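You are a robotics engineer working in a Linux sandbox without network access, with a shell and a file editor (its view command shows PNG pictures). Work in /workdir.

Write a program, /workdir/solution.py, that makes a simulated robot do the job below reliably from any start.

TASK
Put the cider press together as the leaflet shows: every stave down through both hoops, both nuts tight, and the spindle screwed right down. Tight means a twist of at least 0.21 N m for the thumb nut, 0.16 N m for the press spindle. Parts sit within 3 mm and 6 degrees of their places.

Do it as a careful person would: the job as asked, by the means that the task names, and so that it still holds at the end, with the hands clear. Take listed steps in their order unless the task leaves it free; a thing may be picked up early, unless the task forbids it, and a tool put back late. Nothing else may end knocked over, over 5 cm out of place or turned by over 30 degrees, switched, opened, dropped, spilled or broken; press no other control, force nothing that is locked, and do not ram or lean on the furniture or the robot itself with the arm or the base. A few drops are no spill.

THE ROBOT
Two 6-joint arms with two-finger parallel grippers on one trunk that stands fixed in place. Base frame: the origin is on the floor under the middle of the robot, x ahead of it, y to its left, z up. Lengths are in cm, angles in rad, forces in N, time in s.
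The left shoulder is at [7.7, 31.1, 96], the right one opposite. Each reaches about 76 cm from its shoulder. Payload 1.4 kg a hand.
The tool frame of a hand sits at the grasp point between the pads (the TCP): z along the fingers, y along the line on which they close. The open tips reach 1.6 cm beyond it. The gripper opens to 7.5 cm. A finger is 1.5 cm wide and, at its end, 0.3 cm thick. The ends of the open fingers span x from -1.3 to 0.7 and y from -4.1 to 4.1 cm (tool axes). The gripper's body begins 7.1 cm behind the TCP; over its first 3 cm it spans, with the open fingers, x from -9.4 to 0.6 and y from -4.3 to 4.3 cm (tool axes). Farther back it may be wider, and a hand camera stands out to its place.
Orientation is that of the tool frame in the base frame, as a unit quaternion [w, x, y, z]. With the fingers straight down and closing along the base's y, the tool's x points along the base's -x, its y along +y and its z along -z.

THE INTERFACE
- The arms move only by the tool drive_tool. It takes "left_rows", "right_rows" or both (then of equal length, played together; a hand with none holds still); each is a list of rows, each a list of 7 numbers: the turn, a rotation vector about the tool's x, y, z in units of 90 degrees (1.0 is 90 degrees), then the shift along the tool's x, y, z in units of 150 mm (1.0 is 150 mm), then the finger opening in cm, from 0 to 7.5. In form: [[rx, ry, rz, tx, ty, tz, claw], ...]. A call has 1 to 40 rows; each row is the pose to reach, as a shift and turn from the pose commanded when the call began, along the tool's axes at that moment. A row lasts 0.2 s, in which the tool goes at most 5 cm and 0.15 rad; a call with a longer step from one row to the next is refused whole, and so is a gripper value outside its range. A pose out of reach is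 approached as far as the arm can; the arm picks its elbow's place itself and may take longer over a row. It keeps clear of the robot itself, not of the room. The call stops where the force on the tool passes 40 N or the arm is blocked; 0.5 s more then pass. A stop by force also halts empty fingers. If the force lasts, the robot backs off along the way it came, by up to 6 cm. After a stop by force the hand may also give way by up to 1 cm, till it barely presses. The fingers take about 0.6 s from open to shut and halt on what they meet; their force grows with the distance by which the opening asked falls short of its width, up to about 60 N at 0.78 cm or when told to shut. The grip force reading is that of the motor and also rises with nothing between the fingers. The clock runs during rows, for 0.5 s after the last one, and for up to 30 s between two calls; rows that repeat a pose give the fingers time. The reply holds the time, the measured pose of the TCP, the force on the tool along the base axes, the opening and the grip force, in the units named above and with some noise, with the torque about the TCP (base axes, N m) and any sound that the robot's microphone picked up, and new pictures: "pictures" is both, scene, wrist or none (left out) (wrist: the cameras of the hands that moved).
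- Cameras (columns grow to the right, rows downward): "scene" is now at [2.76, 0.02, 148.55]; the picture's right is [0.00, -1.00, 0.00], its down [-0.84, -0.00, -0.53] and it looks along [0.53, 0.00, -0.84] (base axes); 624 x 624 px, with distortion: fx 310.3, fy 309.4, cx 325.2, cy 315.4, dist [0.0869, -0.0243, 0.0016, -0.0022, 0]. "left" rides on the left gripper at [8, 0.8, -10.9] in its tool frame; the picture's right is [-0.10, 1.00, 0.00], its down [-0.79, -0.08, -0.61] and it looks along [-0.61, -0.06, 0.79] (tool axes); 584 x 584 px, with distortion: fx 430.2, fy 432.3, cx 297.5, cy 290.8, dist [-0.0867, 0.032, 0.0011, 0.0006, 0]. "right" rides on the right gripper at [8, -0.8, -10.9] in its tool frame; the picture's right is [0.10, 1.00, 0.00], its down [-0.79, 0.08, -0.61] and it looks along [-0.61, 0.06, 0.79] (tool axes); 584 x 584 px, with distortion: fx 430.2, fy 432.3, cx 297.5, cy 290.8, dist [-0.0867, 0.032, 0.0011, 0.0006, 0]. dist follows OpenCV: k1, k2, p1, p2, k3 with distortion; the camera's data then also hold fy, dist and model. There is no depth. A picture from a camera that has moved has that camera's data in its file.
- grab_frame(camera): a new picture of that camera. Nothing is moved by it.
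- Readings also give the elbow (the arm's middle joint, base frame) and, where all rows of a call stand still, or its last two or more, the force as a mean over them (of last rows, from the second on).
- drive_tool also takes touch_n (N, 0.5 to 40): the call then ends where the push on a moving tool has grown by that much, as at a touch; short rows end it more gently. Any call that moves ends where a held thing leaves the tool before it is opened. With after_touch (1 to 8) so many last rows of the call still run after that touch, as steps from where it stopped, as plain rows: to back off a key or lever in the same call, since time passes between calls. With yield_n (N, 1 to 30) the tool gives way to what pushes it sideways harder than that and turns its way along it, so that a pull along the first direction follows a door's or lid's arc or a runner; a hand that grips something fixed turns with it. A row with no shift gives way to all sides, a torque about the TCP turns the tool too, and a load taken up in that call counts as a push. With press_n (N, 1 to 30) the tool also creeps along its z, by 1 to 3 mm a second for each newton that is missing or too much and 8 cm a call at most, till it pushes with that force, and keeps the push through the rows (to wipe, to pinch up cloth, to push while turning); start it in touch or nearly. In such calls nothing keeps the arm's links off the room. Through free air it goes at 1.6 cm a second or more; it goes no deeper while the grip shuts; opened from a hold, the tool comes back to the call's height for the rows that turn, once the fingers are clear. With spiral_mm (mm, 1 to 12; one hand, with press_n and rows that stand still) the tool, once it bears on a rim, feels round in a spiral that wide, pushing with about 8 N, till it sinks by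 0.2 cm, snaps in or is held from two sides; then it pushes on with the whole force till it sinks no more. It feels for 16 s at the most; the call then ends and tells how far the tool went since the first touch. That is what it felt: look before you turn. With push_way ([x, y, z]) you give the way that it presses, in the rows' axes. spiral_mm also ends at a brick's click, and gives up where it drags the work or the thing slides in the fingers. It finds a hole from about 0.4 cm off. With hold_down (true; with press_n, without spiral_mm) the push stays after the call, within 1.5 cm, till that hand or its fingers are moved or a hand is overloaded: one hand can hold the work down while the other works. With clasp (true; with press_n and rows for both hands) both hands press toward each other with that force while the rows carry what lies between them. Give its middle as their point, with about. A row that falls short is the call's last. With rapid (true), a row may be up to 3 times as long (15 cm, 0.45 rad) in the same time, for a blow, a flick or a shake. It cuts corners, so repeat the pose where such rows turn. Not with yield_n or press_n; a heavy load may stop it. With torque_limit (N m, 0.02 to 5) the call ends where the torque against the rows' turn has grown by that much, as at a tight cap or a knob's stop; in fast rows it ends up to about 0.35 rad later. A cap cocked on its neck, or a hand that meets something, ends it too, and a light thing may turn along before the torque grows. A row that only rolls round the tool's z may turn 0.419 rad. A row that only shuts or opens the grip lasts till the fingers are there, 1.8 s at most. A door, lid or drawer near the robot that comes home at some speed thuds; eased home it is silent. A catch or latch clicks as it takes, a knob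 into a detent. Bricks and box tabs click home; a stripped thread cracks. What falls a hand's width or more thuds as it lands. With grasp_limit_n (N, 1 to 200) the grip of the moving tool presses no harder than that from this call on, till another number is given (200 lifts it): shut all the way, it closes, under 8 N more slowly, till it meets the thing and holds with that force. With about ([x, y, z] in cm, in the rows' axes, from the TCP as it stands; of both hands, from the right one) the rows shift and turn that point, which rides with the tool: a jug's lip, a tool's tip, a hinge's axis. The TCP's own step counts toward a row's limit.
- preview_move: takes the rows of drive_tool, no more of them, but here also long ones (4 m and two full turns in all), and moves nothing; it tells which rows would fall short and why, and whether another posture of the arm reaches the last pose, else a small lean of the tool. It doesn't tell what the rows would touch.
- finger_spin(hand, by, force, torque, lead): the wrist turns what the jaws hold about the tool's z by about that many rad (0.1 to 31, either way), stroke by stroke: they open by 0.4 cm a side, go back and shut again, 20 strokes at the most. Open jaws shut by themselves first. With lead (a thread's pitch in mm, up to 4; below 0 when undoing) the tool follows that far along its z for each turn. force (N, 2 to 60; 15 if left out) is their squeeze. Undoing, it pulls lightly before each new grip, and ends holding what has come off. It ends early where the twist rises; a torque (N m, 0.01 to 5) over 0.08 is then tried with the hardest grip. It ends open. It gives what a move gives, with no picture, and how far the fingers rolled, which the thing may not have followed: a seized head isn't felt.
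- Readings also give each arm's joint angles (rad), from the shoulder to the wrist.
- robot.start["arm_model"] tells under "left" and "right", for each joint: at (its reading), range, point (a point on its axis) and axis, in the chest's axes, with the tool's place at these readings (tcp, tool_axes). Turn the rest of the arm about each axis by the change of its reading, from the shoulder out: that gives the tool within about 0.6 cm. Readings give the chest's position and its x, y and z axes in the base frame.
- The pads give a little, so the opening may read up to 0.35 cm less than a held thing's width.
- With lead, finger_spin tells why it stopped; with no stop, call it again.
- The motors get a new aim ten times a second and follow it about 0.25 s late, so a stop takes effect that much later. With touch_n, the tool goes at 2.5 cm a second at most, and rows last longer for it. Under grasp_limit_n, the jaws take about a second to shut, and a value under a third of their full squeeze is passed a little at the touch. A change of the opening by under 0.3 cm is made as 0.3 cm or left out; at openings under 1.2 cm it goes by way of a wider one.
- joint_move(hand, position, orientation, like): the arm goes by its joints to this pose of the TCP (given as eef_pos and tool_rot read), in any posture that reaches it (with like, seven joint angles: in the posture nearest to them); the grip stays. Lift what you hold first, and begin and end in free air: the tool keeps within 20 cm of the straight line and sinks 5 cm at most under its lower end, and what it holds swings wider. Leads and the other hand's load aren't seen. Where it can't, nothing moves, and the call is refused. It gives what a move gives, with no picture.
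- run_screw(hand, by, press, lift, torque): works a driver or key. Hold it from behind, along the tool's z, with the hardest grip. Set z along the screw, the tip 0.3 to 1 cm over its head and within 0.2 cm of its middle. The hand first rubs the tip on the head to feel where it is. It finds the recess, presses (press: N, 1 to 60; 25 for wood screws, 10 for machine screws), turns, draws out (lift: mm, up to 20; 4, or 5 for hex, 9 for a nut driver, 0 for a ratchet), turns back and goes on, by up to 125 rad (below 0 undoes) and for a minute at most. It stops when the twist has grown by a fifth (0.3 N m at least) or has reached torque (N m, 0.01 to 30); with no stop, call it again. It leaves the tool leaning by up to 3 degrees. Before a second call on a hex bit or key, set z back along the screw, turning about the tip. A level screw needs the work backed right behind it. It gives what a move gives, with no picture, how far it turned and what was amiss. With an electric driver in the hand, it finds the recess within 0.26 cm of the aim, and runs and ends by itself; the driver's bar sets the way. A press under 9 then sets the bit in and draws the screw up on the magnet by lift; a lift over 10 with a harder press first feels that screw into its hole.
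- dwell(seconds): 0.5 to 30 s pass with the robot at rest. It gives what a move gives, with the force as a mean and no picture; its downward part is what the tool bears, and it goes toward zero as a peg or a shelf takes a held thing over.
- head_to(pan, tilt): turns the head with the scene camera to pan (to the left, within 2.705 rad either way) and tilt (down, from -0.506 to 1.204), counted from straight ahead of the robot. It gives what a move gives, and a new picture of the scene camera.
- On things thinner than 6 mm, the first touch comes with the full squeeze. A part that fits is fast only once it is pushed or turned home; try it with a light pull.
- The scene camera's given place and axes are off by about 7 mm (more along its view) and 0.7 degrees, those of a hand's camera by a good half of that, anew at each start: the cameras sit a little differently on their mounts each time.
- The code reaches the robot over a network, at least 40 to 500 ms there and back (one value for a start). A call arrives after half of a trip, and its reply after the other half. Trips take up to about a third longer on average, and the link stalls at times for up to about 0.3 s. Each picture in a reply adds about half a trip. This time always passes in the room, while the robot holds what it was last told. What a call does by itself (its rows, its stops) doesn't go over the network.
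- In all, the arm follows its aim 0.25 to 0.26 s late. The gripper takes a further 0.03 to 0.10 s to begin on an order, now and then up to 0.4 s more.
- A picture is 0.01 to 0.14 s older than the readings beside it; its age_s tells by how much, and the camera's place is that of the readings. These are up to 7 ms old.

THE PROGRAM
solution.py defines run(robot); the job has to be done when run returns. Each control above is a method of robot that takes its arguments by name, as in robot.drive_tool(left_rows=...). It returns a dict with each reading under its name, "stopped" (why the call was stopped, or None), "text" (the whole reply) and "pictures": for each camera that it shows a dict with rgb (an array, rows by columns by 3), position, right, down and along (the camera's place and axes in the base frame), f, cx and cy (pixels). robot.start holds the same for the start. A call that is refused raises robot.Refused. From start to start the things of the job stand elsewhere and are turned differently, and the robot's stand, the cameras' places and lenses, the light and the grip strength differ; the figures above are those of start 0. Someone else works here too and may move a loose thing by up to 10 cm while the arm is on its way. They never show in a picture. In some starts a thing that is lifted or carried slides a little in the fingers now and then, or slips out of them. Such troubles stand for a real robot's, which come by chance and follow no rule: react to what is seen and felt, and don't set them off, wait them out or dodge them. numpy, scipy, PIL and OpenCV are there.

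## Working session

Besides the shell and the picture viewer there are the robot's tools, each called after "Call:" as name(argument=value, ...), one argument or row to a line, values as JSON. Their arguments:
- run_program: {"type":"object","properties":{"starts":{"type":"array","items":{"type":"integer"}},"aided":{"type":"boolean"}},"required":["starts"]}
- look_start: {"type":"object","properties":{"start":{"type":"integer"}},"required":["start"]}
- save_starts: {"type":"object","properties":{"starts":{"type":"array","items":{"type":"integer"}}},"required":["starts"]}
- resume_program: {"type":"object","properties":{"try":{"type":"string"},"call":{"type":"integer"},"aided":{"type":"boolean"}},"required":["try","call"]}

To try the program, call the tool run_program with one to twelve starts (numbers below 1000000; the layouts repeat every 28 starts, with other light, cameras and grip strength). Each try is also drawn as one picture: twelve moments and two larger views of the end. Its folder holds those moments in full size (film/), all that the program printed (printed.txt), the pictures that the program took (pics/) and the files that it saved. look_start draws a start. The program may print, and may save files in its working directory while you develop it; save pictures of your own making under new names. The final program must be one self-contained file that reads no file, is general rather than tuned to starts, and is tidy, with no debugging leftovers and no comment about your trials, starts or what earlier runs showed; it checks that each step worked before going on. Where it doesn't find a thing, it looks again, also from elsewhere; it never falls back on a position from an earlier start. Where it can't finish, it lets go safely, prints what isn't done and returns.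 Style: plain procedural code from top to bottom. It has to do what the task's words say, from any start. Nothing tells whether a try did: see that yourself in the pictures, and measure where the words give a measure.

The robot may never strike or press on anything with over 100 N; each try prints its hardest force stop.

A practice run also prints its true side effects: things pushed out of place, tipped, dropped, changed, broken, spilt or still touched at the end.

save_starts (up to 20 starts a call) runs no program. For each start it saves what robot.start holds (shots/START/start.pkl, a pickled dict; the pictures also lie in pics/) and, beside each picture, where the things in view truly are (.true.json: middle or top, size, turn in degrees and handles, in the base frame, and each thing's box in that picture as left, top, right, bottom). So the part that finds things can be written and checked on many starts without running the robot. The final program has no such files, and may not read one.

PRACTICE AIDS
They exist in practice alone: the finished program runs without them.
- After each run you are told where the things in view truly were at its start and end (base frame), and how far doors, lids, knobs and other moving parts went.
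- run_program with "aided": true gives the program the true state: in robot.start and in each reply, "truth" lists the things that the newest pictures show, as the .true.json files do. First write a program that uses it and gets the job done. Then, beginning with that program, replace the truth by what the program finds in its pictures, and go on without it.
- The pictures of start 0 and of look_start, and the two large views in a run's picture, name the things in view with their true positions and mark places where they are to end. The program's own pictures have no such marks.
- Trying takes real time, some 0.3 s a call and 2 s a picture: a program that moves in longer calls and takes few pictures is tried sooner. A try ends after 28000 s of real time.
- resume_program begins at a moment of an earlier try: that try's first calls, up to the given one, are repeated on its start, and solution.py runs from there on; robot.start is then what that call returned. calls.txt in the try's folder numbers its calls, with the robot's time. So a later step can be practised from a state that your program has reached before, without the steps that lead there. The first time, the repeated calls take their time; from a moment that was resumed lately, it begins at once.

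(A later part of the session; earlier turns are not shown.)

```bash
cd /workdir && cat p/03_edges.py p/04_belief.py
```

```text
# ---------------------------------------------------------------- fitting solids to the edges in pictures

def camera(name, picture):
    rgb = picture['rgb'].astype(np.float32)
    planes = np.dstack([rgb.mean(2), rgb[..., 0] - rgb[..., 1], rgb[..., 2] - rgb[..., 1]])
    u, _, v = np.linalg.svd(np.array([picture['right'], picture['down'], picture['along']]).T)
    return dict(name=name, rgb=rgb, planes=cv2.GaussianBlur(planes, (0, 0), .7), size=np.array(rgb.shape[1::-1]),
                f=np.array([picture['f'], picture.get('fy', picture['f'])]), c=np.array([picture['cx'], picture['cy']]),
                dist=picture.get('dist', np.zeros(5)), given=pose(u @ v, picture['position']))


def to_pixel(cam, xy):
    k1, k2, p1, p2, k3 = cam['dist']
    x, y = xy[..., 0], xy[..., 1]
    r = np.minimum(x * x + y * y, 3)
    g = 1 + r * (k1 + r * (k2 + r * k3))
    bent = [x * g + 2 * p1 * x * y + p2 * (r + 2 * x * x), y * g + p1 * (r + 2 * y * y) + 2 * p2 * x * y]
    return np.stack(bent, -1) * cam['f'] + cam['c']


def flat(T, points):
    """Points as seen by an ideal camera of focal length 1 at T."""
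    P = (points - T[:3, 3]) @ T[:3, :3]
    return P[..., :2] / np.maximum(P[..., 2:], 1e-3)


def stage(T, bodies):
    """All solids of the bodies [(model, pose)] in the frame of a camera at T."""
    points, planes, owner = [], [], []
    for k, (m, B) in enumerate(bodies):
        D = inv(T) @ B
        n = m['planes'][:, :3] @ D[:3, :3].T
        points.append(carried(D, m['points']))
        planes.append(np.c_[n, m['planes'][:, 3] - n @ D[:3, 3]])
        owner += [k] * len(m['paint'])
    npoints, nplanes, paint = (np.concatenate([m[key] for m, _ in bodies]) for key in ('npoints', 'nplanes', 'paint'))
    P, at = np.vstack(points), np.cumsum(npoints) - npoints
    xy = P[:, :2] / np.maximum(P[:, 2:], 1e-2)
    low, high = np.minimum.reduceat(xy, at), np.maximum.reduceat(xy, at)
    low[np.maximum.reduceat(P[:, 2], at) < .5] = 1e9
    return dict(points=points, planes=np.vstack(planes), nplanes=nplanes, first=np.cumsum(nplanes) - nplanes,
                low=low, high=high, paint=paint, owner=np.array(owner))


def cast(st, xy):
    """Depth, solid (-1: none) and face normal that the rays through xy meet first."""
    depth, which, normal = np.full(len(xy), 1e4), np.full(len(xy), -1), np.zeros((len(xy), 3))
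    x, y = xy[:, :1], xy[:, 1:]
    ray, solid = np.nonzero((x > st['low'][:, 0]) & (x < st['high'][:, 0]) & (y > st['low'][:, 1]) & (y < st['high'][:, 1]))
    if len(ray):
        n = st['nplanes'][solid]
        at = np.cumsum(n) - n
        index = np.arange(n.sum()) + np.repeat(st['first'][solid] - at, n)
        way, plane = xy[np.repeat(ray, n)], st['planes'][index]
        slope = plane[:, 0] * way[:, 0] + plane[:, 1] * way[:, 1] + plane[:, 2]
        t = -plane[:, 3] / np.where(slope == 0, 1e-12, slope)
        entries = np.where(slope < 0, t, -1e9)
        enter, leave = np.maximum.reduceat(entries, at), np.minimum.reduceat(np.where(slope < 0, 1e9, t), at)
        face = np.maximum.reduceat(np.where(entries == np.repeat(enter, n), index, 0), at)
        hit = np.flatnonzero((enter < leave) & (enter > .5))
        hit = hit[np.argsort(-enter[hit])]
        depth[ray[hit]], which[ray[hit]], normal[ray[hit]] = enter[hit], solid[hit], st['planes'][face[hit], :3]
    return depth, which, normal


def outline(cam, T, bodies, count, gap):
    """Points, gap pixels apart, on the visible edges of the first count bodies."""
    st, f, found = stage(T, bodies), cam['f'][0], []
    for k, (m, B) in enumerate(bodies[:count]):
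        A, E = st['points'][k][m['ends'].T]
        front = np.einsum('ekj,ej->ek', m['normals'], (inv(B) @ T)[:3, 3] - m['points'][m['ends'][:, 0]]) > 0
        sharp = np.einsum('ej,ej->e', m['normals'][:, 0], m['normals'][:, 1]) < .85
        e = np.flatnonzero(((front[:, 0] != front[:, 1]) | (front[:, 0] & sharp)) & (A[:, 2] > 2) & (E[:, 2] > 2))
        n = np.minimum(norm(A[e, :2] / A[e, 2:] - E[e, :2] / E[e, 2:]) * f / gap + (e * .618) % 1, 150).astype(int)
        along = (np.arange(n.sum()) - np.repeat(np.cumsum(n) - n, n) + .5) / np.repeat(n, n)
        e = np.repeat(e, n)
        found.append((A[e] + along[:, None] * (E[e] - A[e]), E[e] - A[e], np.full(len(e), k)))
    P, way, body = (np.concatenate(a) for a in zip(*found))
    uv = to_pixel(cam, P[:, :2] / P[:, 2:])
    P, way, body, uv = (a[((uv > 4) & (uv < cam['size'] - 5)).all(1)] for a in (P, way, body, uv))
    xy = P[:, :2] / P[:, 2:]
    tangent = unit(way[:, :2] - xy * way[:, 2:])
    n = tangent[:, ::-1] * [-1, 1]
    depth, which, normal = (np.array(np.split(a, 2)) for a in cast(st, np.vstack([xy - n * .9 / f, xy + n * .9 / f])))
    paint = np.where(which >= 0, st['paint'][which], GREEN)
    tol = .12 + P[:, 2] * 4 / f
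    own = (which >= 0) & (st['owner'][which] == body) & (depth < P[:, 2] + 4 * tol)
    shows = ((normal[0] * normal[1]).sum(1) < .88) | (np.abs(depth[0] - depth[1]) > 2.5 * tol) | (paint[0] != paint[1])
    keep = (depth.min(0) > P[:, 2] - tol) & own.any(0) & shows
    gain = norm(to_pixel(cam, xy + n / f) - uv) * f / P[:, 2]
    out = dict(point=carried(T, P), uv=uv, n=unit(to_pixel(cam, xy + tangent / f) - uv)[:, ::-1] * [-1, 1], body=body,
               paint=paint.T, slope=np.c_[n, -(n * xy).sum(1)] * gain[:, None] @ T[:3, :3].T)
    return {key: value[keep] for key, value in out.items()}


def edge_peaks(cam, edge, reach):
    """Across each outline point, pixel by pixel: how much like the expected edge a peak there is, and its exact offset."""
    t = np.arange(-reach - 2, reach + 3.)
    across = edge['uv'][:, None] + t[:, None] * edge['n'][:, None]
    aside = edge['n'][:, None, ::-1] * [1, -1]
    taps = [cv2.remap(cam['planes'], (across + k * aside).astype(np.float32), None, cv2.INTER_LINEAR,
                      borderMode=cv2.BORDER_REPLICATE) for k in (-1.5, 0, 1.5)]
    line, weight = sum(taps) / 3, np.array([1, 1.3, .8], np.float32)
    step = (line[:, 2:] - line[:, :-2]) / 2 * weight
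    size, lengthwise = norm(step), norm((taps[2] - taps[0])[:, 1:-1] / 3 * weight)
    a, b = PAINT[edge['paint'].T]
    most, least = np.maximum(a[:, 3], b[:, 3]), np.minimum(a[:, 3], b[:, 3])
    trust = np.c_[np.minimum(most, 2 * least + .2 * (most == 1)), np.ones((len(a), 2))]
    want, step = (b - a)[:, :3] * trust * weight, step * trust[:, None]
    agree = np.einsum('itk,ik->it', step, unit(want)) / np.sqrt(norm(step) ** 2 + 1)
    sure = np.clip(norm(want) / 80, 0, 1)[:, None]
    strength = size / (cv2.blur(line[..., 0], (9, 1))[:, 1:-1] + 60) * 210
    score = strength / (strength + 7) * np.clip(1 - sure * (.9 - agree), 0, 1)
    score = score * size ** 2 / (size ** 2 + 4 * lengthwise ** 2 + 1e-6)
    left, mid, right = size[:, :-2], size[:, 1:-1], size[:, 2:]
    peak = (mid > left) & (mid >= right) & (strength[:, 1:-1] > 1.8)
    offset = t[2:-2] + np.where(peak, .5 * (left - right) / np.minimum(left - 2 * mid + right, -1e-6), 0)
    return np.where(peak, score[:, 1:-1], 0), offset


def pull_table(score, offset, sigma):
    """For each whole-pixel offset: where the best peak within about sigma is, and its worth."""
    k, n = int(np.ceil(2.5 * sigma)), score.shape[1]
    t = np.arange(n) - (n - 1) / 2
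    best, worth, target = np.zeros(score.shape), np.zeros(score.shape), np.tile(t, (len(score), 1))
    score, offset = (np.pad(a, ((0, 0), (k, k))) for a in (score, offset))
    for j in range(2 * k + 1):
        s, o = score[:, j:j + n], offset[:, j:j + n]
        value = s * np.exp(-.5 * ((o - t) / sigma) ** 2)
        better = value > best
        best, worth, target = np.where(better, value, best), np.where(better, s, worth), np.where(better, o, target)
    return target, worth


def pulls(table, shift, sigma):
    """How far and how strongly the picture pulls at outline points that have been shifted."""
    target, worth = table
    n = target.shape[1]
    i = np.clip(np.rint(shift + (n - 1) / 2).astype(int), 0, n - 1) + np.arange(len(target)) * n
    rest = target.ravel()[i] - shift
    return rest, worth.ravel()[i] * np.exp(-.5 * (rest / sigma) ** 2)


def lever(edge, about):
    return np.c_[edge['slope'], np.cross(edge['point'] - about, edge['slope'])]


def match(cams, bodies, rest, L, least=0.):
    """Moves cameras and bodies till the bodies' edges fit the pictures.

    Their twists (cameras first) are L @ u, for u of unit variance; rest(cam, T) gives all else that may hide them.
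    Returns u, what the pictures tell about u, and for each body its number of outline points and their mean worth.
    Bodies whose worth stays below least have no say in the result.
    """
    u, spread, count = np.zeros(L.shape[1]), 1., len(bodies)
    for sweep in range(4):
        d = (L @ u).reshape(-1, 6)
        placed = [(m, twisted(T, d[len(cams) + k])) for k, (m, T) in enumerate(bodies)]
        origins, edges, rows = np.array([T[:3, 3] for _, T in placed]), [], []
        for i, cam in enumerate(cams):
            T = twisted(cam['T'], d[i])
            edge = outline(cam, T, placed + rest(cam, T), count, cam['f'][0] / (60 if sweep == 0 else 90))
            J = np.zeros((len(edge['uv']), len(d), 6))
            J[:, i] = -lever(edge, T[:3, 3])
            J[np.arange(len(J)), len(cams) + edge['body']] = lever(edge, origins[edge['body']])
            edges.append(edge)
            rows.append(J.reshape(-1, d.size) @ L)
        J, body = np.vstack(rows), np.concatenate([edge['body'] for edge in edges])
        if len(J) < 6:
            return u, np.zeros((len(u), len(u))), np.zeros(count), np.zeros(count)
        wide = spread * max(np.percentile(norm(J[body == k]), 80) for k in np.unique(body))
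        search = sweep < 2 and wide > 1
        reach = int(np.clip(2.5 * wide + 4, 5, 70)) if search else 5
        peaks = [edge_peaks(cam, edge, reach) for cam, edge in zip(cams, edges) if len(edge['uv'])]
        score, offset = (np.vstack(a) for a in zip(*peaks))
        tries = int(np.clip(12 * wide, 30, 200)) if search else 0
        U = np.vstack([0 * u, RANDOM.normal(size=(tries, len(u))) * spread * RANDOM.uniform(.3, 1.2, (tries, 1))])
        for sigma in [s for s in (8, 4) if search and s < 1.2 * wide] + [2] * (sweep < 3) + [1]:
            table, noise = pull_table(score, offset, sigma), (2. * sigma) ** 2
            if len(U) > 1:
                gain = np.linalg.inv(.4 * J.T @ J / noise + np.eye(len(u)))
                for _ in range(6):
                    r, w = pulls(table, U @ J.T, sigma)
                    U = U + ((w * r) @ J / noise - u - U) @ gain
                worth = pulls(table, U @ J.T, sigma)[1].sum(1) / 4 - norm(u + U) ** 2 / 2
                U = U[np.argsort(-worth)[:max(len(U) // 2, 8) if sigma > 1 else 1]]
            for _ in range(5 * (len(U) == 1)):
                r, w = pulls(table, J @ U[0], sigma)
                U = U + np.linalg.solve((J.T * w) @ J / noise + np.eye(len(u)), J.T @ (w * r) / noise - u - U[0])
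        u, spread = u + U[0], min(1., max(.2, 3 / max(wide, 1e-6)))
    r, w = pulls(table, J @ U[0], 1)
    trace_match(cams, edges, w, J @ U[0])
    points = np.bincount(body, minlength=count)
    worth = np.bincount(body, w, count) / np.maximum(points, 1)
    weighted = J.T * w * (worth >= least)[body] / 4
    return u + np.linalg.solve(weighted @ J + np.eye(len(u)), weighted @ r - u), weighted @ J, points, worth


# ---------------------------------------------------------------- what is believed about arms, cameras and things

# An arm's errors: of its base, its joints' zeros, their give under weight, the load, the tool, and a rest that wanders.
BASE, ZEROS, GIVE, LOAD, TOOL, WANDER = np.split(np.arange(29), [6, 12, 16, 17, 23])
AT = {'left': np.arange(29), 'right': 29 + np.arange(29), 'scene': 58 + np.arange(6)}
STATE = np.zeros(64)
COV = np.zeros((64 + 6 * 24,) * 2)
THINGS = []
PIVOT = pose(p=[45, 0, 80])
WANDERS = np.repeat([.06, .002], 3)
MOUNT = {hand: pose(turn(EY, -.6595) @ turn(UP, np.pi / 2), [8, .8 * SIDE[hand], -11]) for hand in HANDS}
for _hand in HANDS:
    MOUNT[_hand][:3, :3] = turn(UP, .0977 * SIDE[_hand]) @ MOUNT[_hand][:3, :3]


def spread(shift, angle, lift=None, lean=None):
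    """Covariance of a twist; lift and lean, where given, hold for the height and for turns about level axes."""
    lift, lean = shift if lift is None else lift, angle if lean is None else lean
    return np.diag([shift, shift, lift, lean, lean, angle]) ** 2


def begin(robot):
    NOW.update(robot=robot, command={}, opening={}, calm={}, reading={}, walls=[], ghosts=[], table=None, green=False, tint={})
    THINGS.clear()
    COV[:], STATE[:] = 0, 0
    bases = np.r_[AT['left'][BASE], AT['right'][BASE]]
    COV[np.ix_(bases, bases)] = np.kron(np.ones((2, 2)), spread(.6, .009))
    COV[np.ix_(AT['scene'], AT['scene'])] = spread(.7, .012)
    for hand in HANDS:
        STATE[AT[hand][GIVE]] = .001, .0095, .0145, .0145
        COV[AT[hand], AT[hand]] += np.r_[[.25] * 3, [.004] * 3, [.015] * 3, .045, .045, .06, .002, .004, .007, .01, 0,
                                         [.08] * 3, [.004] * 3, WANDERS] ** 2
    take_readings(robot.start)
    for hand in HANDS:
        NOW['command'][hand], NOW['opening'][hand], NOW['calm'][hand] = NOW['reading'][hand], 7.5, 0


def take_readings(reply):
    NOW['reply'] = reply
    for hand in HANDS:
        T = pose(Rotation.from_quat(np.roll(reply[hand + '_tool_rot'], -1)).as_matrix(), reply[hand + '_eef_pos'])
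        way = twist_to(NOW['reading'].get(hand, T), T)
        fade(hand, np.exp(-norm(way[:3]) / 12 - norm(way[3:]) / .8))
        NOW['reading'][hand] = T


def fade(hand, share):
    """Keeps only a share of what is known about an arm's wandering error."""
    at = AT[hand][WANDER]
    STATE[at] *= share
    COV[at] *= share
    COV[:, at] *= share
    COV[at, at] += (1 - share ** 2) * WANDERS ** 2


def width(hand):
    return NOW['reply'][hand + '_gripper_width']


def droop(hand, q, x):
    return x[ZEROS] + np.insert(x[GIVE] * weight_torques(hand, q, x[LOAD][0]), [0, 4], 0, -1)


def tool(hand, x=None):
    """Where the tool truly is."""
    x = STATE[AT[hand]] if x is None else x
    q = inverse(hand, NOW['reading'][hand])
    T = twisted(PIVOT, x[BASE]) @ inv(PIVOT) @ forward(hand, q + droop(hand, q, x)) @ twisted(np.eye(4), x[TOOL])
    return twisted(T, x[WANDER])


def angles_for(hand, T):
    """The joint readings at which the tool truly is at T."""
    x = STATE[AT[hand]]
    bare = inverse(hand, PIVOT @ inv(twisted(PIVOT, x[BASE])) @ twisted(T, -x[WANDER]) @ inv(twisted(np.eye(4), x[TOOL])))
    return bare - droop(hand, bare - droop(hand, bare, x), x)


def ease(hand, T):
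    return slack(angles_for(hand, T))


def tool_slopes(hand, point):
    """How the twist, about point, of what rides on a tool depends on the state."""
    x, H = STATE[AT[hand]], np.zeros((6, len(COV)))
    T = tool(hand)
    H[:, AT[hand]] = twist_at(T[:3, 3], point) @ np.transpose([twist_to(T, tool(hand, x + e)) for e in 1e-4 * np.eye(len(x))]) / 1e-4
    return H


def new_thing(kind, T=np.eye(4), on=None):
    THINGS.append(dict(kind=kind, at=len(STATE) + 6 * len(THINGS) + np.arange(6), T=T, on=on, hand=None, seat=None,
                       lost=True, was=None, checked=False))
    return THINGS[-1]


def settle_thing(thing, T, cov, on=None, hand=None):
    """Believes a thing to be at T, forgetting all else about it. One that is on another shares that one's errors;
    for one in a hand, T is in the tool's frame."""
    at = thing['at']
    COV[at], COV[:, at] = 0, 0
    if on:
        M = twist_at(on['T'][:3, 3], T[:3, 3])
        COV[at] = M @ COV[on['at']]
        COV[:, at] = COV[:, on['at']] @ M.T
    thing.update(T=T, on=on, hand=hand, lost=False)
    M = twist_at(pivot(thing), T[:3, 3])
    COV[np.ix_(at, at)] += M @ cov @ M.T


def pivot(thing):
    """The point about which a thing is likely to turn: the grip if it is held, else its middle."""
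    return UP if thing['hand'] else carried(thing['T'], [MODEL[thing['kind']]['middle']])[0]


def of_kind(kind):
    return [thing for thing in THINGS if thing['kind'] == kind]


def with_riders(thing):
    return [thing] + [rider for other in THINGS if other['on'] is thing for rider in with_riders(other)]


def base_of(thing):
    return base_of(thing['on']) if thing['on'] else thing


def press():
    return with_riders(of_kind('pan')[0])


def held(hand):
    return next((thing for thing in THINGS if thing['hand'] == hand), None)


def where(thing):
    return tool(thing['hand']) @ thing['T'] if thing['hand'] else thing['T']


def doubt(thing, cov):
    """Allows for a thing having moved, together with all that is on it."""
    M = np.zeros((len(COV), 6))
    for other in with_riders(thing):
        M[other['at']] = twist_at(pivot(thing), other['T'][:3, 3])
    COV[:] += M @ cov @ M.T


def thing_slopes(thing):
    hand = thing['hand']
    H = tool_slopes(hand, where(thing)[:3, 3]) if hand else np.zeros((6, len(COV)))
    H[:, thing['at']] = both(tool(hand)[:3, :3]) if hand else np.eye(6)
    if thing['kind'] in ROUND:
        axis = where(thing)[:3, 2]
        H[3:] -= np.outer(axis, axis) @ H[3:]
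    return H


def camera_pose(cam):
    if cam['name'] == 'scene':
        return cam['given'] @ twisted(np.eye(4), STATE[AT['scene']])
    return tool(cam['name']) @ MOUNT[cam['name']]


def camera_slopes(cam):
    if cam['name'] != 'scene':
        return tool_slopes(cam['name'], cam['T'][:3, 3])
    H = np.zeros((6, len(COV)))
    H[:, AT['scene']] = both(cam['T'][:3, :3])
    return H


def snap(name):
    cam = camera(name, NOW['robot'].grab_frame(camera=name)['pictures'][name])
    cam['T'] = camera_pose(cam)
    return cam


def hand_bodies(hand, T):
    jaws = {s: T @ pose(p=s * EY * width(hand) / 2) for s in (-1, 1)}
    return [(part[s], jaws[s]) for part in (FINGER, KNUCKLE) for s in (-1, 1)] + [(PALM[hand], T)]


def arm_bodies(hand):
    T = tool(hand)
    points, wrist, _ = chain(hand, inverse(hand, T))
    ways = unit(np.diff(points[:3], axis=0))
    links = [pose(np.c_[np.cross(wrist[:, 1], way), wrist[:, 1], way], start) for start, way in zip(points, ways)]
    return hand_bodies(hand, T) + [(MODEL['wrist'], pose(wrist, points[3]))] + [(MODEL['link'], link) for link in links]


def bodies_of(things):
    return [(MODEL[thing['kind']], where(thing)) for thing in things]


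def others_than(group):
    return [thing for thing in THINGS if not thing['lost'] and not any(thing is member for member in group)]


def fits(things, least):
    """Tells whether some things, taken together, fitted the pictures in which they were last looked for."""
    points = [thing['points'] for thing in things]
    return sum(points) >= 10 and np.average([thing['worth'] for thing in things], weights=points) >= least


def see(cams, teams, company=(), least=.33):
    """Fits teams of things, and some company, to fresh pictures, and believes the result if each team fits.

    Each thing's 'points' and 'worth' then tell how much of its outline showed and how well that fitted.
    """
    group = list({id(thing): thing for things in (*teams, company) for thing in things}.values())
    for cam in cams:
        cam['T'] = camera_pose(cam)
    H = np.vstack([camera_slopes(cam) for cam in cams] + [thing_slopes(thing) for thing in group])
    blur = np.tile([.015, .015, .015, .0008, .0008, .0008], len(cams) + len(group))
    values, vectors = np.linalg.eigh(H @ COV @ H.T + np.diag(blur ** 2))
    still, arms = bodies_of(others_than(group)), {hand: arm_bodies(hand) for hand in HANDS}

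    def rest(cam, T):
        if cam['name'] == 'scene':
            return still + arms['left'] + arms['right']
        return still + arms[OTHER[cam['name']]] + hand_bodies(cam['name'], T @ inv(MOUNT[cam['name']]))[:5]

    crisp = np.array([CRISP.get(thing['kind'], 1) for thing in group])
    u, told, points, worth = match(cams, bodies_of(group), rest, vectors * np.sqrt(values), .26 * crisp)
    worth /= crisp
    for thing, n, w in zip(group, points, worth):
        thing.update(points=n, worth=w)
    trace_see(cams, group, points, worth, u)
    if not all(fits(team, least) for team in teams):
        return False
    K = COV @ H.T @ (vectors / np.sqrt(values))
    change = K @ u
    COV[:] -= K @ (np.eye(len(u)) - np.linalg.inv(np.eye(len(u)) + told)) @ K.T
    COV[:] = (COV + COV.T) / 2
    STATE[:] += change[:len(STATE)]
    for thing in THINGS:
        thing['T'] = twisted(thing['T'], change[thing['at']])
    trace_belief(group)
    return True


def fit_mount(cams, start):
    """Finds how a hand's camera sits on its mount, from the open fingers in its pictures."""
    hand = cams[0]['name']
    bodies = hand_bodies(hand, np.eye(4))
    L = np.vstack([np.sqrt(spread(.35, .004))] * len(cams) + [np.zeros((12, 6))])
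    u = match([dict(cam, T=start) for cam in cams], bodies[:2], lambda cam, T: bodies[2:], L)[0]
    MOUNT[hand] = twisted(start, L[:6] @ u)
```

```bash
cd /workdir && cat p/05_moves.py p/06_find.py
```

```text
# ---------------------------------------------------------------- keeping clear

def standing(skip=()):
    """All that stands about, as [(prisms, pose)]. 

    A lost thing may be anywhere near its last place, and ghosts are what a plan has to leave room for.
    """
    things = [(BULK[thing['kind']], thing['T']) for thing in others_than(skip) if not thing['hand']]
    for thing in THINGS:
        if thing['lost'] and thing['was'] and not thing['on']:
            corners = carried(thing['T'], MODEL[thing['kind']]['points']) - pivot(thing)
            things.append((np.array([[0, 0, -30, corners[:, 2].max(), 0, 0, norm(corners[:, :2]).max() + 5, 99]]), pose(p=pivot(thing))))
    return things + NOW['walls'] + NOW['ghosts'] + [(BULK['trunk'], np.eye(4))]


def obstacles(skip=()):
    return prism_set(standing(skip))


def prism_set(placed):
    prisms = np.vstack([p for p, _ in placed])
    frames = np.array([T @ pose(p=[x, y, (bottom + top) / 2]) for p, T in placed for x, y, bottom, top in p[:, :4]])
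    half = np.c_[prisms[:, 4:6] + prisms[:, 6:7], (prisms[:, 3] - prisms[:, 2]) / 2]
    return dict(prisms=prisms, frames=frames, half=half, extent=(np.abs(frames[:, :3, :3]) @ half[..., None])[..., 0])


def gaps(points, radii, room, far=3.):
    """The gap between balls and the nearest prism of room, counted up to far."""
    P, r = points.reshape(-1, 3), np.broadcast_to(radii, points.shape[:-1]).ravel()
    gap = np.full(len(P), far)
    for prism, frame, half, extent in zip(room['prisms'], room['frames'], room['half'], room['extent']):
        near = np.flatnonzero(P[:, 2] - r < frame[2, 3] + extent[2] + far)
        near = near[(np.abs(P[near, :2] - frame[:2, 3]) < extent[:2] + far + r[near, None]).all(1)]
        if len(near):
            local = np.abs((P[near] - frame[:3, 3]) @ frame[:3, :3])
            out = local[:, :2] - prism[4:6]
            side = norm(np.maximum(out, 0)) + np.minimum(out.max(1), 0) - prism[6]
            out = np.c_[np.maximum(side, -side - prism[7]), local[:, 2] - half[2]]
            gap[near] = np.minimum(gap[near], norm(np.maximum(out, 0)) + np.minimum(out.max(1), 0) - r[near])
    return gap.reshape(points.shape[:-1])


def arm_balls(hand, T, opening):
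    """Balls that fill hand, wrist and forearm with the tool at the poses T."""
    balls = BALLS[hand]
    points, wrist, _ = chain(hand, inverse(hand, T))
    own = balls[:, :3] + np.multiply.outer(opening, balls[:, 4:] * EY / 2)
    joint = carried(pose(wrist, points[..., 3, :]), [[-6.3, 0, 0], [-3.5, 0, -6], [0, 0, -7.4]])
    forearm = points[..., 2:3, :] + (points[..., 1:2, :] - points[..., 2:3, :]) * np.linspace(.2, 1, 5)[:, None]
    return np.concatenate([carried(T, own), joint, forearm], -2), np.r_[balls[:, 3], 4, 3.3, 4, [4.2] * 5]


def clearance(hand, T, opening, room, cargo=None, partner=None):
    """The least gap that the arm, and points that it carries, keep with the tool at the poses T."""
    points, radii = arm_balls(hand, T, opening)
    if cargo is not None:
        points, radii = np.concatenate([points, carried(T, cargo)], -2), np.r_[radii, np.zeros(len(cargo))]
    gap = np.minimum(gaps(points, radii, room), points[..., 2] - radii - TABLE).min(-1)
    if partner is not None:
        theirs, sizes = partner
        coarse = (radii > .9) | (np.arange(len(radii)) % 4 == 0)
        points, radii = points[..., coarse, :], radii[coarse]
        apart = norm(points)[..., None] ** 2 + norm(theirs) ** 2 - 2 * points @ theirs.T
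        gap = np.minimum(gap, (np.sqrt(np.maximum(apart, 0)) - radii[:, None] - sizes).min((-1, -2)) - 2)
    return gap


def cargo_of(hand):
    thing = held(hand)
    return carried(thing['T'], SKIN[thing['kind']]) if thing else None


def as_partner(hand, poses=None):
    """Balls that fill an arm where it is, or at each of some poses."""
    poses = tool(hand)[None] if poses is None else poses
    points, radii = arm_balls(hand, poses, width(hand))
    coarse = (radii > .9) | (np.arange(len(radii)) % 4 == 0)
    points, radii = points[:, coarse].reshape(-1, 3), np.tile(radii[coarse], len(poses))
    if held(hand):
        cargo = carried(poses, cargo_of(hand)).reshape(-1, 3)
        points, radii = np.vstack([points, cargo]), np.r_[radii, np.zeros(len(cargo))]
    return points, radii


def route(hand, goal, opening):
    """Tool poses between which the arm gets to goal by its joints without touching anything, or None."""
    start, room, cargo, partner = tool(hand), obstacles(), cargo_of(hand), as_partner(OTHER[hand])
    ends = np.array([start, goal])
    near_ends = np.minimum(clearance(hand, ends, opening, room, cargo, partner), 1.5) - .15
    vias = [raised(backed(T, back), up) for T in ends for back, up in ((0, 3), (0, 7), (0, 12), (0, 17), (5, 0), (5, 5), (10, 4), (7, 11))]
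    middle = inverse(hand, ends)[:, 0]
    for count in (12, 60):
        towards = RANDOM.uniform(middle.min() - .3, middle.max() + .3, count)
        places = SHOULDER[hand] + turn(UP, towards)[:, :, 0] * RANDOM.uniform(26, 56, (count, 1)) + UP * RANDOM.uniform(2, 20, (count, 1))
        extra = pose(leaning(towards + RANDOM.normal(0, .5, count), RANDOM.uniform(.5, 1.3, count)), places)
        nodes = np.concatenate([np.array(vias), extra])
        nodes = nodes[ease(hand, nodes) > .03]
        nodes = np.concatenate([ends, nodes[clearance(hand, nodes, opening, room, cargo, partner) > 1.5]])
        q = inverse(hand, nodes)
        cost = norm((q[:, None] - q) * [45, 35, 30, 22, 22, 22]) + 4
        free = set()
        while True:
            before = dijkstra(cost, indices=0, return_predecessors=True)[1]
            if before[1] < 0:
                break
            path = [1]
            while path[0]:
                path.insert(0, before[path[0]])
            for a, b in zip(path, path[1:]):
                if (a, b) not in free:
                    T = forward(hand, np.linspace(q[a], q[b], int(cost[a, b] / 1.5)))
                    away = norm(T[:, None, :3, 3] - ends[:, :3, 3])
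                    if (clearance(hand, T, opening, room, cargo, partner) < np.minimum((near_ends + .2 * away).min(1), 1.5)).any():
                        cost[a, b] = cost[b, a] = 0
                        break
                    free.add((a, b))
            else:
                return nodes[path]
    return None


# ---------------------------------------------------------------- moving

def paced(at, step, angle=.13):
    """Poses at(0..1), a row apart, that start and end gently."""
    for n in range(1, 400):
        speed = np.minimum(np.minimum(np.arange(n), np.arange(n)[::-1]) + 1, 3)
        T = at(np.r_[0, np.cumsum(speed) / speed.sum()])
        turns = norm(rotvec(T[1:, :3, :3] @ np.swapaxes(T[:-1, :3, :3], 1, 2)))
        if norm(np.diff(T[:, :3, 3], axis=0)).max() <= step and turns.max() <= angle:
            return list(T[1:])


def straight(A, B, step=1.5):
    return paced(lambda s: twisted(A, np.outer(s, twist_to(A, B))), step)


def rows_for(hand, commands, opening):
    D = inv(NOW['command'][hand]) @ commands
    return np.c_[rotvec(D[:, :3, :3]) / (np.pi / 2), D[:, :3, 3] / 15, np.full(len(D), opening)].tolist()


def play(commands, free=True, **options):
    """Plays commanded poses {hand: poses}. Returns why the robot stopped on the way, if it did."""
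    for k in range(0, max(len(T) for T in commands.values()), 40):
        rows = {hand + '_rows': rows_for(hand, T[k:k + 40], NOW['opening'][hand]) for hand, T in commands.items()}
        reply = NOW['robot'].drive_tool(**rows, **options)
        take_readings(reply)
        stopped = reply['stopped'] or next((key for key in reply if 'out of reach' in key), None)
        for hand, T in commands.items():
            last = T[k:k + 40][-1]
            NOW['calm'][hand] = 0 if stopped else NOW['calm'][hand] + free
            trust = 1 if stopped else free * max(1 / (NOW['calm'][hand] + 1), .12)
            NOW['command'][hand] = twisted(last, trust * twist_to(last, NOW['reading'][hand]))
        trace_play(commands, reply, stopped, options)
        if stopped:
            return stopped
    return None


def commands_for(hand, poses, angle=.147):
    """The commands that truly bring the tool to poses; they leave the present command in small steps."""
    T = np.concatenate([NOW['command'][hand][None], forward(hand, angles_for(hand, np.array(poses)))])
    return np.array([row for A, B in zip(T, T[1:]) for row in paced(lambda s: twisted(A, np.outer(s, twist_to(A, B))), 4.8, angle)])


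def aimed(hand):
    """Where the tool would truly be if it were just where it was told to go."""
    return tool(hand) @ inv(NOW['reading'][hand]) @ NOW['command'][hand]


def glide(hand, goal, step=1.5, **options):
    """Moves the tool in a straight line."""
    return play({hand: commands_for(hand, straight(aimed(hand), goal, step) + [goal])}, **options)


def set_jaws(hand, opening, **options):
    NOW['opening'][hand] = opening
    return play({hand: np.array([NOW['command'][hand]] * 2)}, free=False, **options)


def park_poses(hand):
    towards, out, high = grid(SIDE[hand] * np.array([.95, .6, .2, -.3]), [30, 25], [6, 12])
    return pose(leaning(towards, .45), SHOULDER[hand] + turn(UP, towards)[:, :, 0] * out[:, None] + UP * high[:, None])


def make_way(hand, partner):
    """Parks an arm if it is near balls that the other one is going to fill."""
    room, opening = obstacles(), width(hand)
    if clearance(hand, tool(hand), opening, room, partner=partner) >= min(clearance(hand, tool(hand), opening, room), 1.5):
        return
    poses = park_poses(hand)
    poses = poses[(ease(hand, poses) > .05) & (clearance(hand, poses, opening, room, partner=partner) > 1.5)]
    if not any(travel(hand, T, ask=False) for T in poses):
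        raise RuntimeError('the arms are in each other\'s way')


def travel(hand, goal, opening=None, then=(), ask=True):
    """Takes the tool to goal round all obstacles, with room for the poses that it will then take. Tells whether it got there."""
    opening = NOW['opening'][hand] if opening is None else opening
    widest = width(hand) if held(hand) else max(opening, width(hand))
    if ease(hand, goal) < 0:
        return False
    if ask:
        make_way(OTHER[hand], as_partner(hand, np.array([goal, *then])))
    path = route(hand, goal, widest)
    if path is None and ask and travel(OTHER[hand], park_poses(OTHER[hand])[0], ask=False):
        path = route(hand, goal, widest)
    if path is None:
        return False
    q = inverse(hand, path)
    poses = [T for a, b in zip(q, q[1:]) for T in paced(lambda s: forward(hand, a + np.outer(s, b - a)), 3.5 if held(hand) else 4.4)]
    NOW['opening'][hand] = opening
    return not play({hand: commands_for(hand, poses + [goal])})


def park():
    """Takes both hands up and aside."""
    for hand in HANDS:
        any(travel(hand, T, None if held(hand) else 7.5, ask=False) for T in park_poses(hand))


# ---------------------------------------------------------------- finding things by their colours

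# For each paint, the ranges of log green, log red / green and log blue / green, taken against the table.
SHADES = np.array([[[-.36, .2], [-.1, .06], [-.06, .05]], [[-2, .3], [.55, 2], [-.3, .4]], [[-1, .35], [.17, .55], [-.4, -.02]],
                   [[-4, -.42], [-.1, .2], [-.08, .35]], [[-.9, .45], [.02, .22], [.07, .3]], [[-.8, .4], [-.05, .36], [-1.3, -.08]],
                   [[-1.3, -.2], [.2, .48], [-.25, .02]], [[-4, -.6], [-.1, 2], [-2, .4]], [[.02, 1], [.03, .3], [.05, .35]]])
ZOOM = 260.
CELLS = np.array([[x, y, TABLE] for y in np.arange(-130, 130.) for x in np.arange(-40, 140.)]).reshape(260, 180, 3)
# The ways in which things can rest: turns from upright.
RESTS = dict(stave=[0 * EX, 1.57 * EX, 1.57 * EY], sleeve=[0 * EX, 1.57 * EX], nut=[0 * EX, np.pi * EX, 1.57 * EX],
             plunger=[0 * EX, 1.864 * EX], spindle=[1.57 * EX, 1.28 * EX, np.pi * EX], beam=[0 * EX, 1.57 * EX, 2.8 * EX], hoop=[0 * EX, np.pi * EX])


def add_colours(cam):
    """Adds an undistorted picture of how much each pixel looks like each paint."""
    cam['T'] = camera_pose(cam)
    if 'looks' in cam:
        return
    cam['mid'] = int(ZOOM * cam['size'][0] / cam['f'][0] / 1.9)
    axis = np.arange(-cam['mid'], cam['mid'] + 1) / ZOOM
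    uv = to_pixel(cam, np.stack(np.meshgrid(axis, axis), -1)).astype(np.float32)
    r, g, b = cv2.split(np.log(cv2.remap(cv2.GaussianBlur(cam['rgb'], (0, 0), cam['f'][0] / 450), uv, None, cv2.INTER_LINEAR) + 5))
    shade = np.dstack([g, r - g, b - g])
    table = (g > 4.4) & (shade[..., 1:] < -.05).all(2)
    if table.sum() > 1500 or cam['name'] not in NOW['tint']:
        NOW['tint'][cam['name']] = np.median(shade[table], 0) if table.any() else np.array([5.2, -.12, -.17])
    shade -= NOW['tint'][cam['name']]
    table = (table & (np.abs(shade) < [.5, .08, .08]).all(2)).astype(np.float32)[..., None]
    shade -= cv2.blur(shade * table, (45, 45)) / (cv2.blur(table, (45, 45))[..., None] + .02)
    cam['looks'] = np.array([np.clip(.5 + np.minimum(shade - low, high - shade) / [.2, .05, .05], 0, 1).prod(2)
                             for low, high in SHADES.transpose(0, 2, 1)], np.float32)
    cam['looks'][BRASS] = np.maximum(cam['looks'][BRASS], .6 * cam['looks'][WHITE])
    cam['beyond'] = np.pad(g[1:-1, 1:-1] < 1.7, 1, constant_values=True)


def pixels(cam, points):
    """Row and column of points in the undistorted picture."""
    xy = np.clip(np.rint(flat(cam['T'], points) * ZOOM + cam['mid']), 0, 2 * cam['mid']).astype(int)
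    return xy[..., 1], xy[..., 0]


def drawn(cam, bodies, grow=0):
    """For each paint, the pixels of the undistorted picture that solids of that paint cover."""
    masks = np.zeros(cam['looks'].shape, np.uint8)
    for m, T in bodies:
        for corners, paint in zip(m['corners'], m['paint']):
            xy = np.clip(flat(cam['T'], carried(T, corners)), -20, 20)
            if (np.abs(xy) < 20).all(1).sum() > 2:
                xy -= unit(xy - xy.mean(0)) * .6 / ZOOM
                cv2.fillConvexPoly(masks[paint], cv2.convexHull(((xy * ZOOM + cam['mid']) * 8).astype(np.int32)), 1, cv2.LINE_8, 3)
    return np.array([cv2.dilate(mask, np.ones((2 * grow + 1,) * 2)) for mask in masks]) if grow else masks


def blind(cam):
    """The pixels of the undistorted picture that lie outside the real one or show the robot."""
    if cam['name'] == 'scene':
        robot = arm_bodies('left') + arm_bodies('right') + [(MODEL['trunk'], np.eye(4))]
    else:
        robot = hand_bodies(cam['name'], cam['T'] @ inv(MOUNT[cam['name']])) + arm_bodies(OTHER[cam['name']])
    return cam['beyond'] | drawn(cam, robot, 6).any(0)


def map_table(cam):
    """Adds what a picture shows of the table to its outline, and walls off what lies beside and behind it."""
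    add_colours(cam)
    # Looking at a layer below the top as well keeps the table's green rim from counting as top.
    at = pixels(cam, np.array([CELLS, CELLS - 3.5 * UP]))
    NOW['green'] = np.where(blind(cam)[at].any(0), NOW['green'], cam['looks'][GREEN][at].min(0) > .6)
    _, labels, stats, _ = cv2.connectedComponentsWithStats(cv2.erode(NOW['green'].astype(np.uint8), np.ones((3, 3))))
    top = (labels > 0) & (stats[labels, 4] > 300)
    if top.any():
        centre, size, angle = cv2.minAreaRect(CELLS[top][:, :2].astype(np.float32))
        towards = np.radians(angle + 90 * (size[0] > size[1]))
        towards += np.pi * (np.cos(towards - heading(np.array(centre))) < 0)
        deep, wide = np.sort(size) / 2
        NOW['table'] = pose(turn(UP, towards), [*centre, TABLE]), np.array([deep, wide])
        walls = [(deep + 15, 0, 10, 150), (0, wide + 15, 150, 10), (0, -wide - 15, 150, 10)]
        NOW['walls'] = [(np.array([[x, y, -TABLE, 100, a, b, 0, 99] for x, y, a, b in walls]), NOW['table'][0])]


def inland(points):
    """How far points are inside the table's edges."""
    T, half = NOW['table']
    return (half - np.abs((points - T[:3, 3]) @ T[:3, :2])).min(-1)


def evidence(cam):
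    """For each paint and pixel: up to 1 if it looks like that paint and no known thing accounts for it, and -1 if it is table."""
    T, half = NOW['table']
    top = carried(T, np.transpose(grid(*(np.linspace(-h, h, 30) for h in half - 1), [0])))
    region = np.zeros(cam['beyond'].shape, np.uint8)
    cv2.fillConvexPoly(region, cv2.convexHull(np.transpose(pixels(cam, top)[::-1]).astype(np.int32)), 1)
    known = drawn(cam, bodies_of(others_than([])), 2)
    known[BROWN] = known[WOOD] = known[BROWN] | known[WOOD]
    looks, green = cam['looks'], cam['looks'][GREEN]
    explained = np.maximum((looks * known).max(0), .4 * known.any(0))
    signs = np.maximum(np.maximum(looks, .3 * (1 - green)) - explained, 0) - green * (1 - explained)
    signs[:WHITE, region == 0] = 0
    signs[np.arange(len(signs)) != BLACK] *= 1 - known[WHITE]
    return signs * ~blind(cam)


def likeness(cam, signs, bodies):
    """How well bodies account for the evidence, without leaving more of their colours around them."""
    masks = drawn(cam, bodies)
    masks[[GREEN, HOLE]] = 0
    inside = masks.any(0)
    around = (cv2.dilate(inside.astype(np.uint8), np.ones((9, 9))) > cv2.dilate(inside.astype(np.uint8), np.ones((3, 3))))
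    if not around.any():
        return 0.
    main = masks.sum((1, 2)).argmax()
    return np.where(masks[:, inside], signs[:, inside], -1).max(0).mean() - np.maximum(signs[main][around], 0).mean()


def floor_under(points):
    """The height of what a loose part would rest on at some points."""
    height = np.full(len(points), TABLE)
    for thing in others_than([]):
        if thing['kind'] in ('pan', 'rack'):
            _, _, _, top, a, b = BULK[thing['kind']][0, :6]
            height[(np.abs(carried(inv(thing['T']), points)[:, :2]) < [a, b]).all(1)] = TABLE + top
    return height


def resting(kind, way, middles, yaws):
    """Poses of a thing that rests in one way on some points."""
    corners = MODEL[kind]['points'] @ rot(way).T
    base = (corners.min(0) + corners.max(0)) / 2 * [1, 1, 0] + corners[:, 2].min() * UP
    return pose(turn(UP, yaws), middles) @ pose(rot(way), -base)


def guesses(cam, signs, kind, bodies, ways):
    """The likeliest poses of a thing, which with all that is on it is made up of bodies."""
    solids = [(carried(T, corners), paint, area) for m, T in bodies for corners, paint, area in zip(m['corners'], m['paint'], m['areas'])]
    share = np.array([area * (paint not in (GREEN, HOLE)) for _, paint, area in solids])
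    drawn_from = [solids[i] for i in np.searchsorted(np.cumsum(share) / share.sum(), np.arange(.005, 1, .01))]
    inner = np.array([RANDOM.dirichlet([1, 1, 1]) @ RANDOM.permutation(corners)[:3] for corners, _, _ in drawn_from])
    paints = np.array([paint for _, paint, _ in drawn_from])
    T, half = NOW['table']
    spots = carried(T, np.transpose(grid(*(np.arange(-h, h, .7) for h in half), [0])))
    spots = spots[norm(spots[:, None, :2] - [SHOULDER[hand][:2] for hand in HANDS]).min(1) < 90 + 20 * (kind == 'leaflet')]
    spots[:, 2] = floor_under(spots) if kind in MASS else TABLE
    found = []
    for way in ways:
        near = spots[np.maximum(signs[paints, *pixels(cam, carried(resting(kind, way, spots, 0.), inner))], 0).mean(1) > .08]
        yaws = [0.] if kind in ROUND and abs(rot(way)[2, 2]) > .9 else np.radians(np.arange(0, 360, 10))
        poses = np.array([resting(kind, way, near, yaw) for yaw in yaws])
        score = np.zeros(poses.shape[:2])
        for i, some in enumerate(poses):
            rows, columns = pixels(cam, carried(some, inner))
            area = rows.var(1) * columns.var(1) - ((rows * columns).mean(1) - rows.mean(1) * columns.mean(1)) ** 2
            score[i] = signs[paints, rows, columns].mean(1) * (np.abs(area) ** .25 * norm(near - cam['T'][:3, 3])) ** .7
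        for _ in range(10 * (len(near) > 0)):
            i, j = np.unravel_index(score.argmax(), score.shape)
            found.append((score[i, j], poses[i, j]))
            score[np.ix_(np.abs(wrapped(np.subtract(yaws, yaws[i]))) < .6, norm(near - near[j]) < 3)] = -1
    found.sort(key=lambda item: -item[0])
    return [T for score, T in found[:12] if score > .5 * found[0][0]]


def framed(cam, kind, T):
    """Tells whether nearly all of a thing lies inside a picture."""
    uv = to_pixel(cam, flat(cam['T'], carried(T, SKIN[kind])))
    return ((uv > 8) & (uv < cam['size'] - 8)).all(1).mean() > (.3 if kind == 'leaflet' else .9)


def spot(thing, cam, any_way=False):
    """Searches a picture for a lost thing with all that is on it, and tells whether it was found."""
    kind, group = thing['kind'], with_riders(thing)
    add_colours(cam)
    signs, own = evidence(cam), [(MODEL[other['kind']], inv(thing['T']) @ other['T']) for other in group]
    starts = [(T, None) for T in guesses(cam, signs, kind, own, RESTS.get(kind, [0 * EX])[:None if any_way else 1])]
    starts += [(raised(block['T'], .55), block) for block in of_kind('block') if kind == 'spindle' and not block['lost']]
    starts += [thing['was']] if thing['was'] else []
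    rest, best = bodies_of(others_than([])), (.55, None, None)
    for start, on in starts:
        bodies = [(m, start @ T) for m, T in own]
        middle = carried(start, [MODEL[kind]['middle']])[0]
        L = np.vstack([np.zeros((6, 6))] + [twist_at(middle, T[:3, 3]) @ np.sqrt(spread(.6, .12, .1, .01)) for _, T in bodies])
        u, _, points, worth = match([cam], bodies, lambda cam, T: rest, L)
        T = twisted(start, L[6:12] @ u)
        like, edges = likeness(cam, signs, [(m, T @ D) for m, D in own]), points @ worth / max(points.sum(), 1)
        trace_spot(kind, T, like, edges)
        if min(like, edges) > .2 and like + edges > best[0] and framed(cam, kind, T):
            best = like + edges, T, on
    _, T, on = best
    if T is not None:
        for other, (_, D) in zip(group, own):
            if other is thing:
                settle_thing(thing, T, spread(.06, .01) if on else spread(1.5, .05, .1 * any_way, .03 * any_way), on)
            else:
                settle_thing(other, T @ D, spread(.06, .01, .02), other['on'])
        see([cam], [], group + others_than(group))
    return T is not None


def lose(thing):
    for other in with_riders(thing):
        other['lost'] = True
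    thing.update(was=(thing['T'], thing['on']), on=None, seat=None)


def lost_things():
    return [thing for thing in THINGS if thing['lost'] and not thing['on']]


def review(cam, any_way=True):
    """Checks what is believed against a picture, and searches it for what is lost."""
    known = [thing for thing in others_than([]) if not thing['hand']]
    fitted = known and see([cam], [known], least=.25)
    for thing in known if fitted and cam['name'] != 'scene' else []:
        if not thing['lost'] and framed(cam, thing['kind'], thing['T']) and norm(thing['T'][:3, 3] - cam['T'][:3, 3]) < 60:
            thing['checked'] |= thing['points'] >= 20 and thing['worth'] > .3
            if thing['points'] >= 30 and thing['worth'] < .2 and not thing['seat'] and thing['kind'] not in ('stave', 'leaflet'):
                trace('refuted', thing['kind'], thing['worth'], thing['points'])
                lose(thing)
    for thing in lost_things():
        if spot(thing, cam, any_way):
            thing['checked'] = cam['name'] != 'scene'
```

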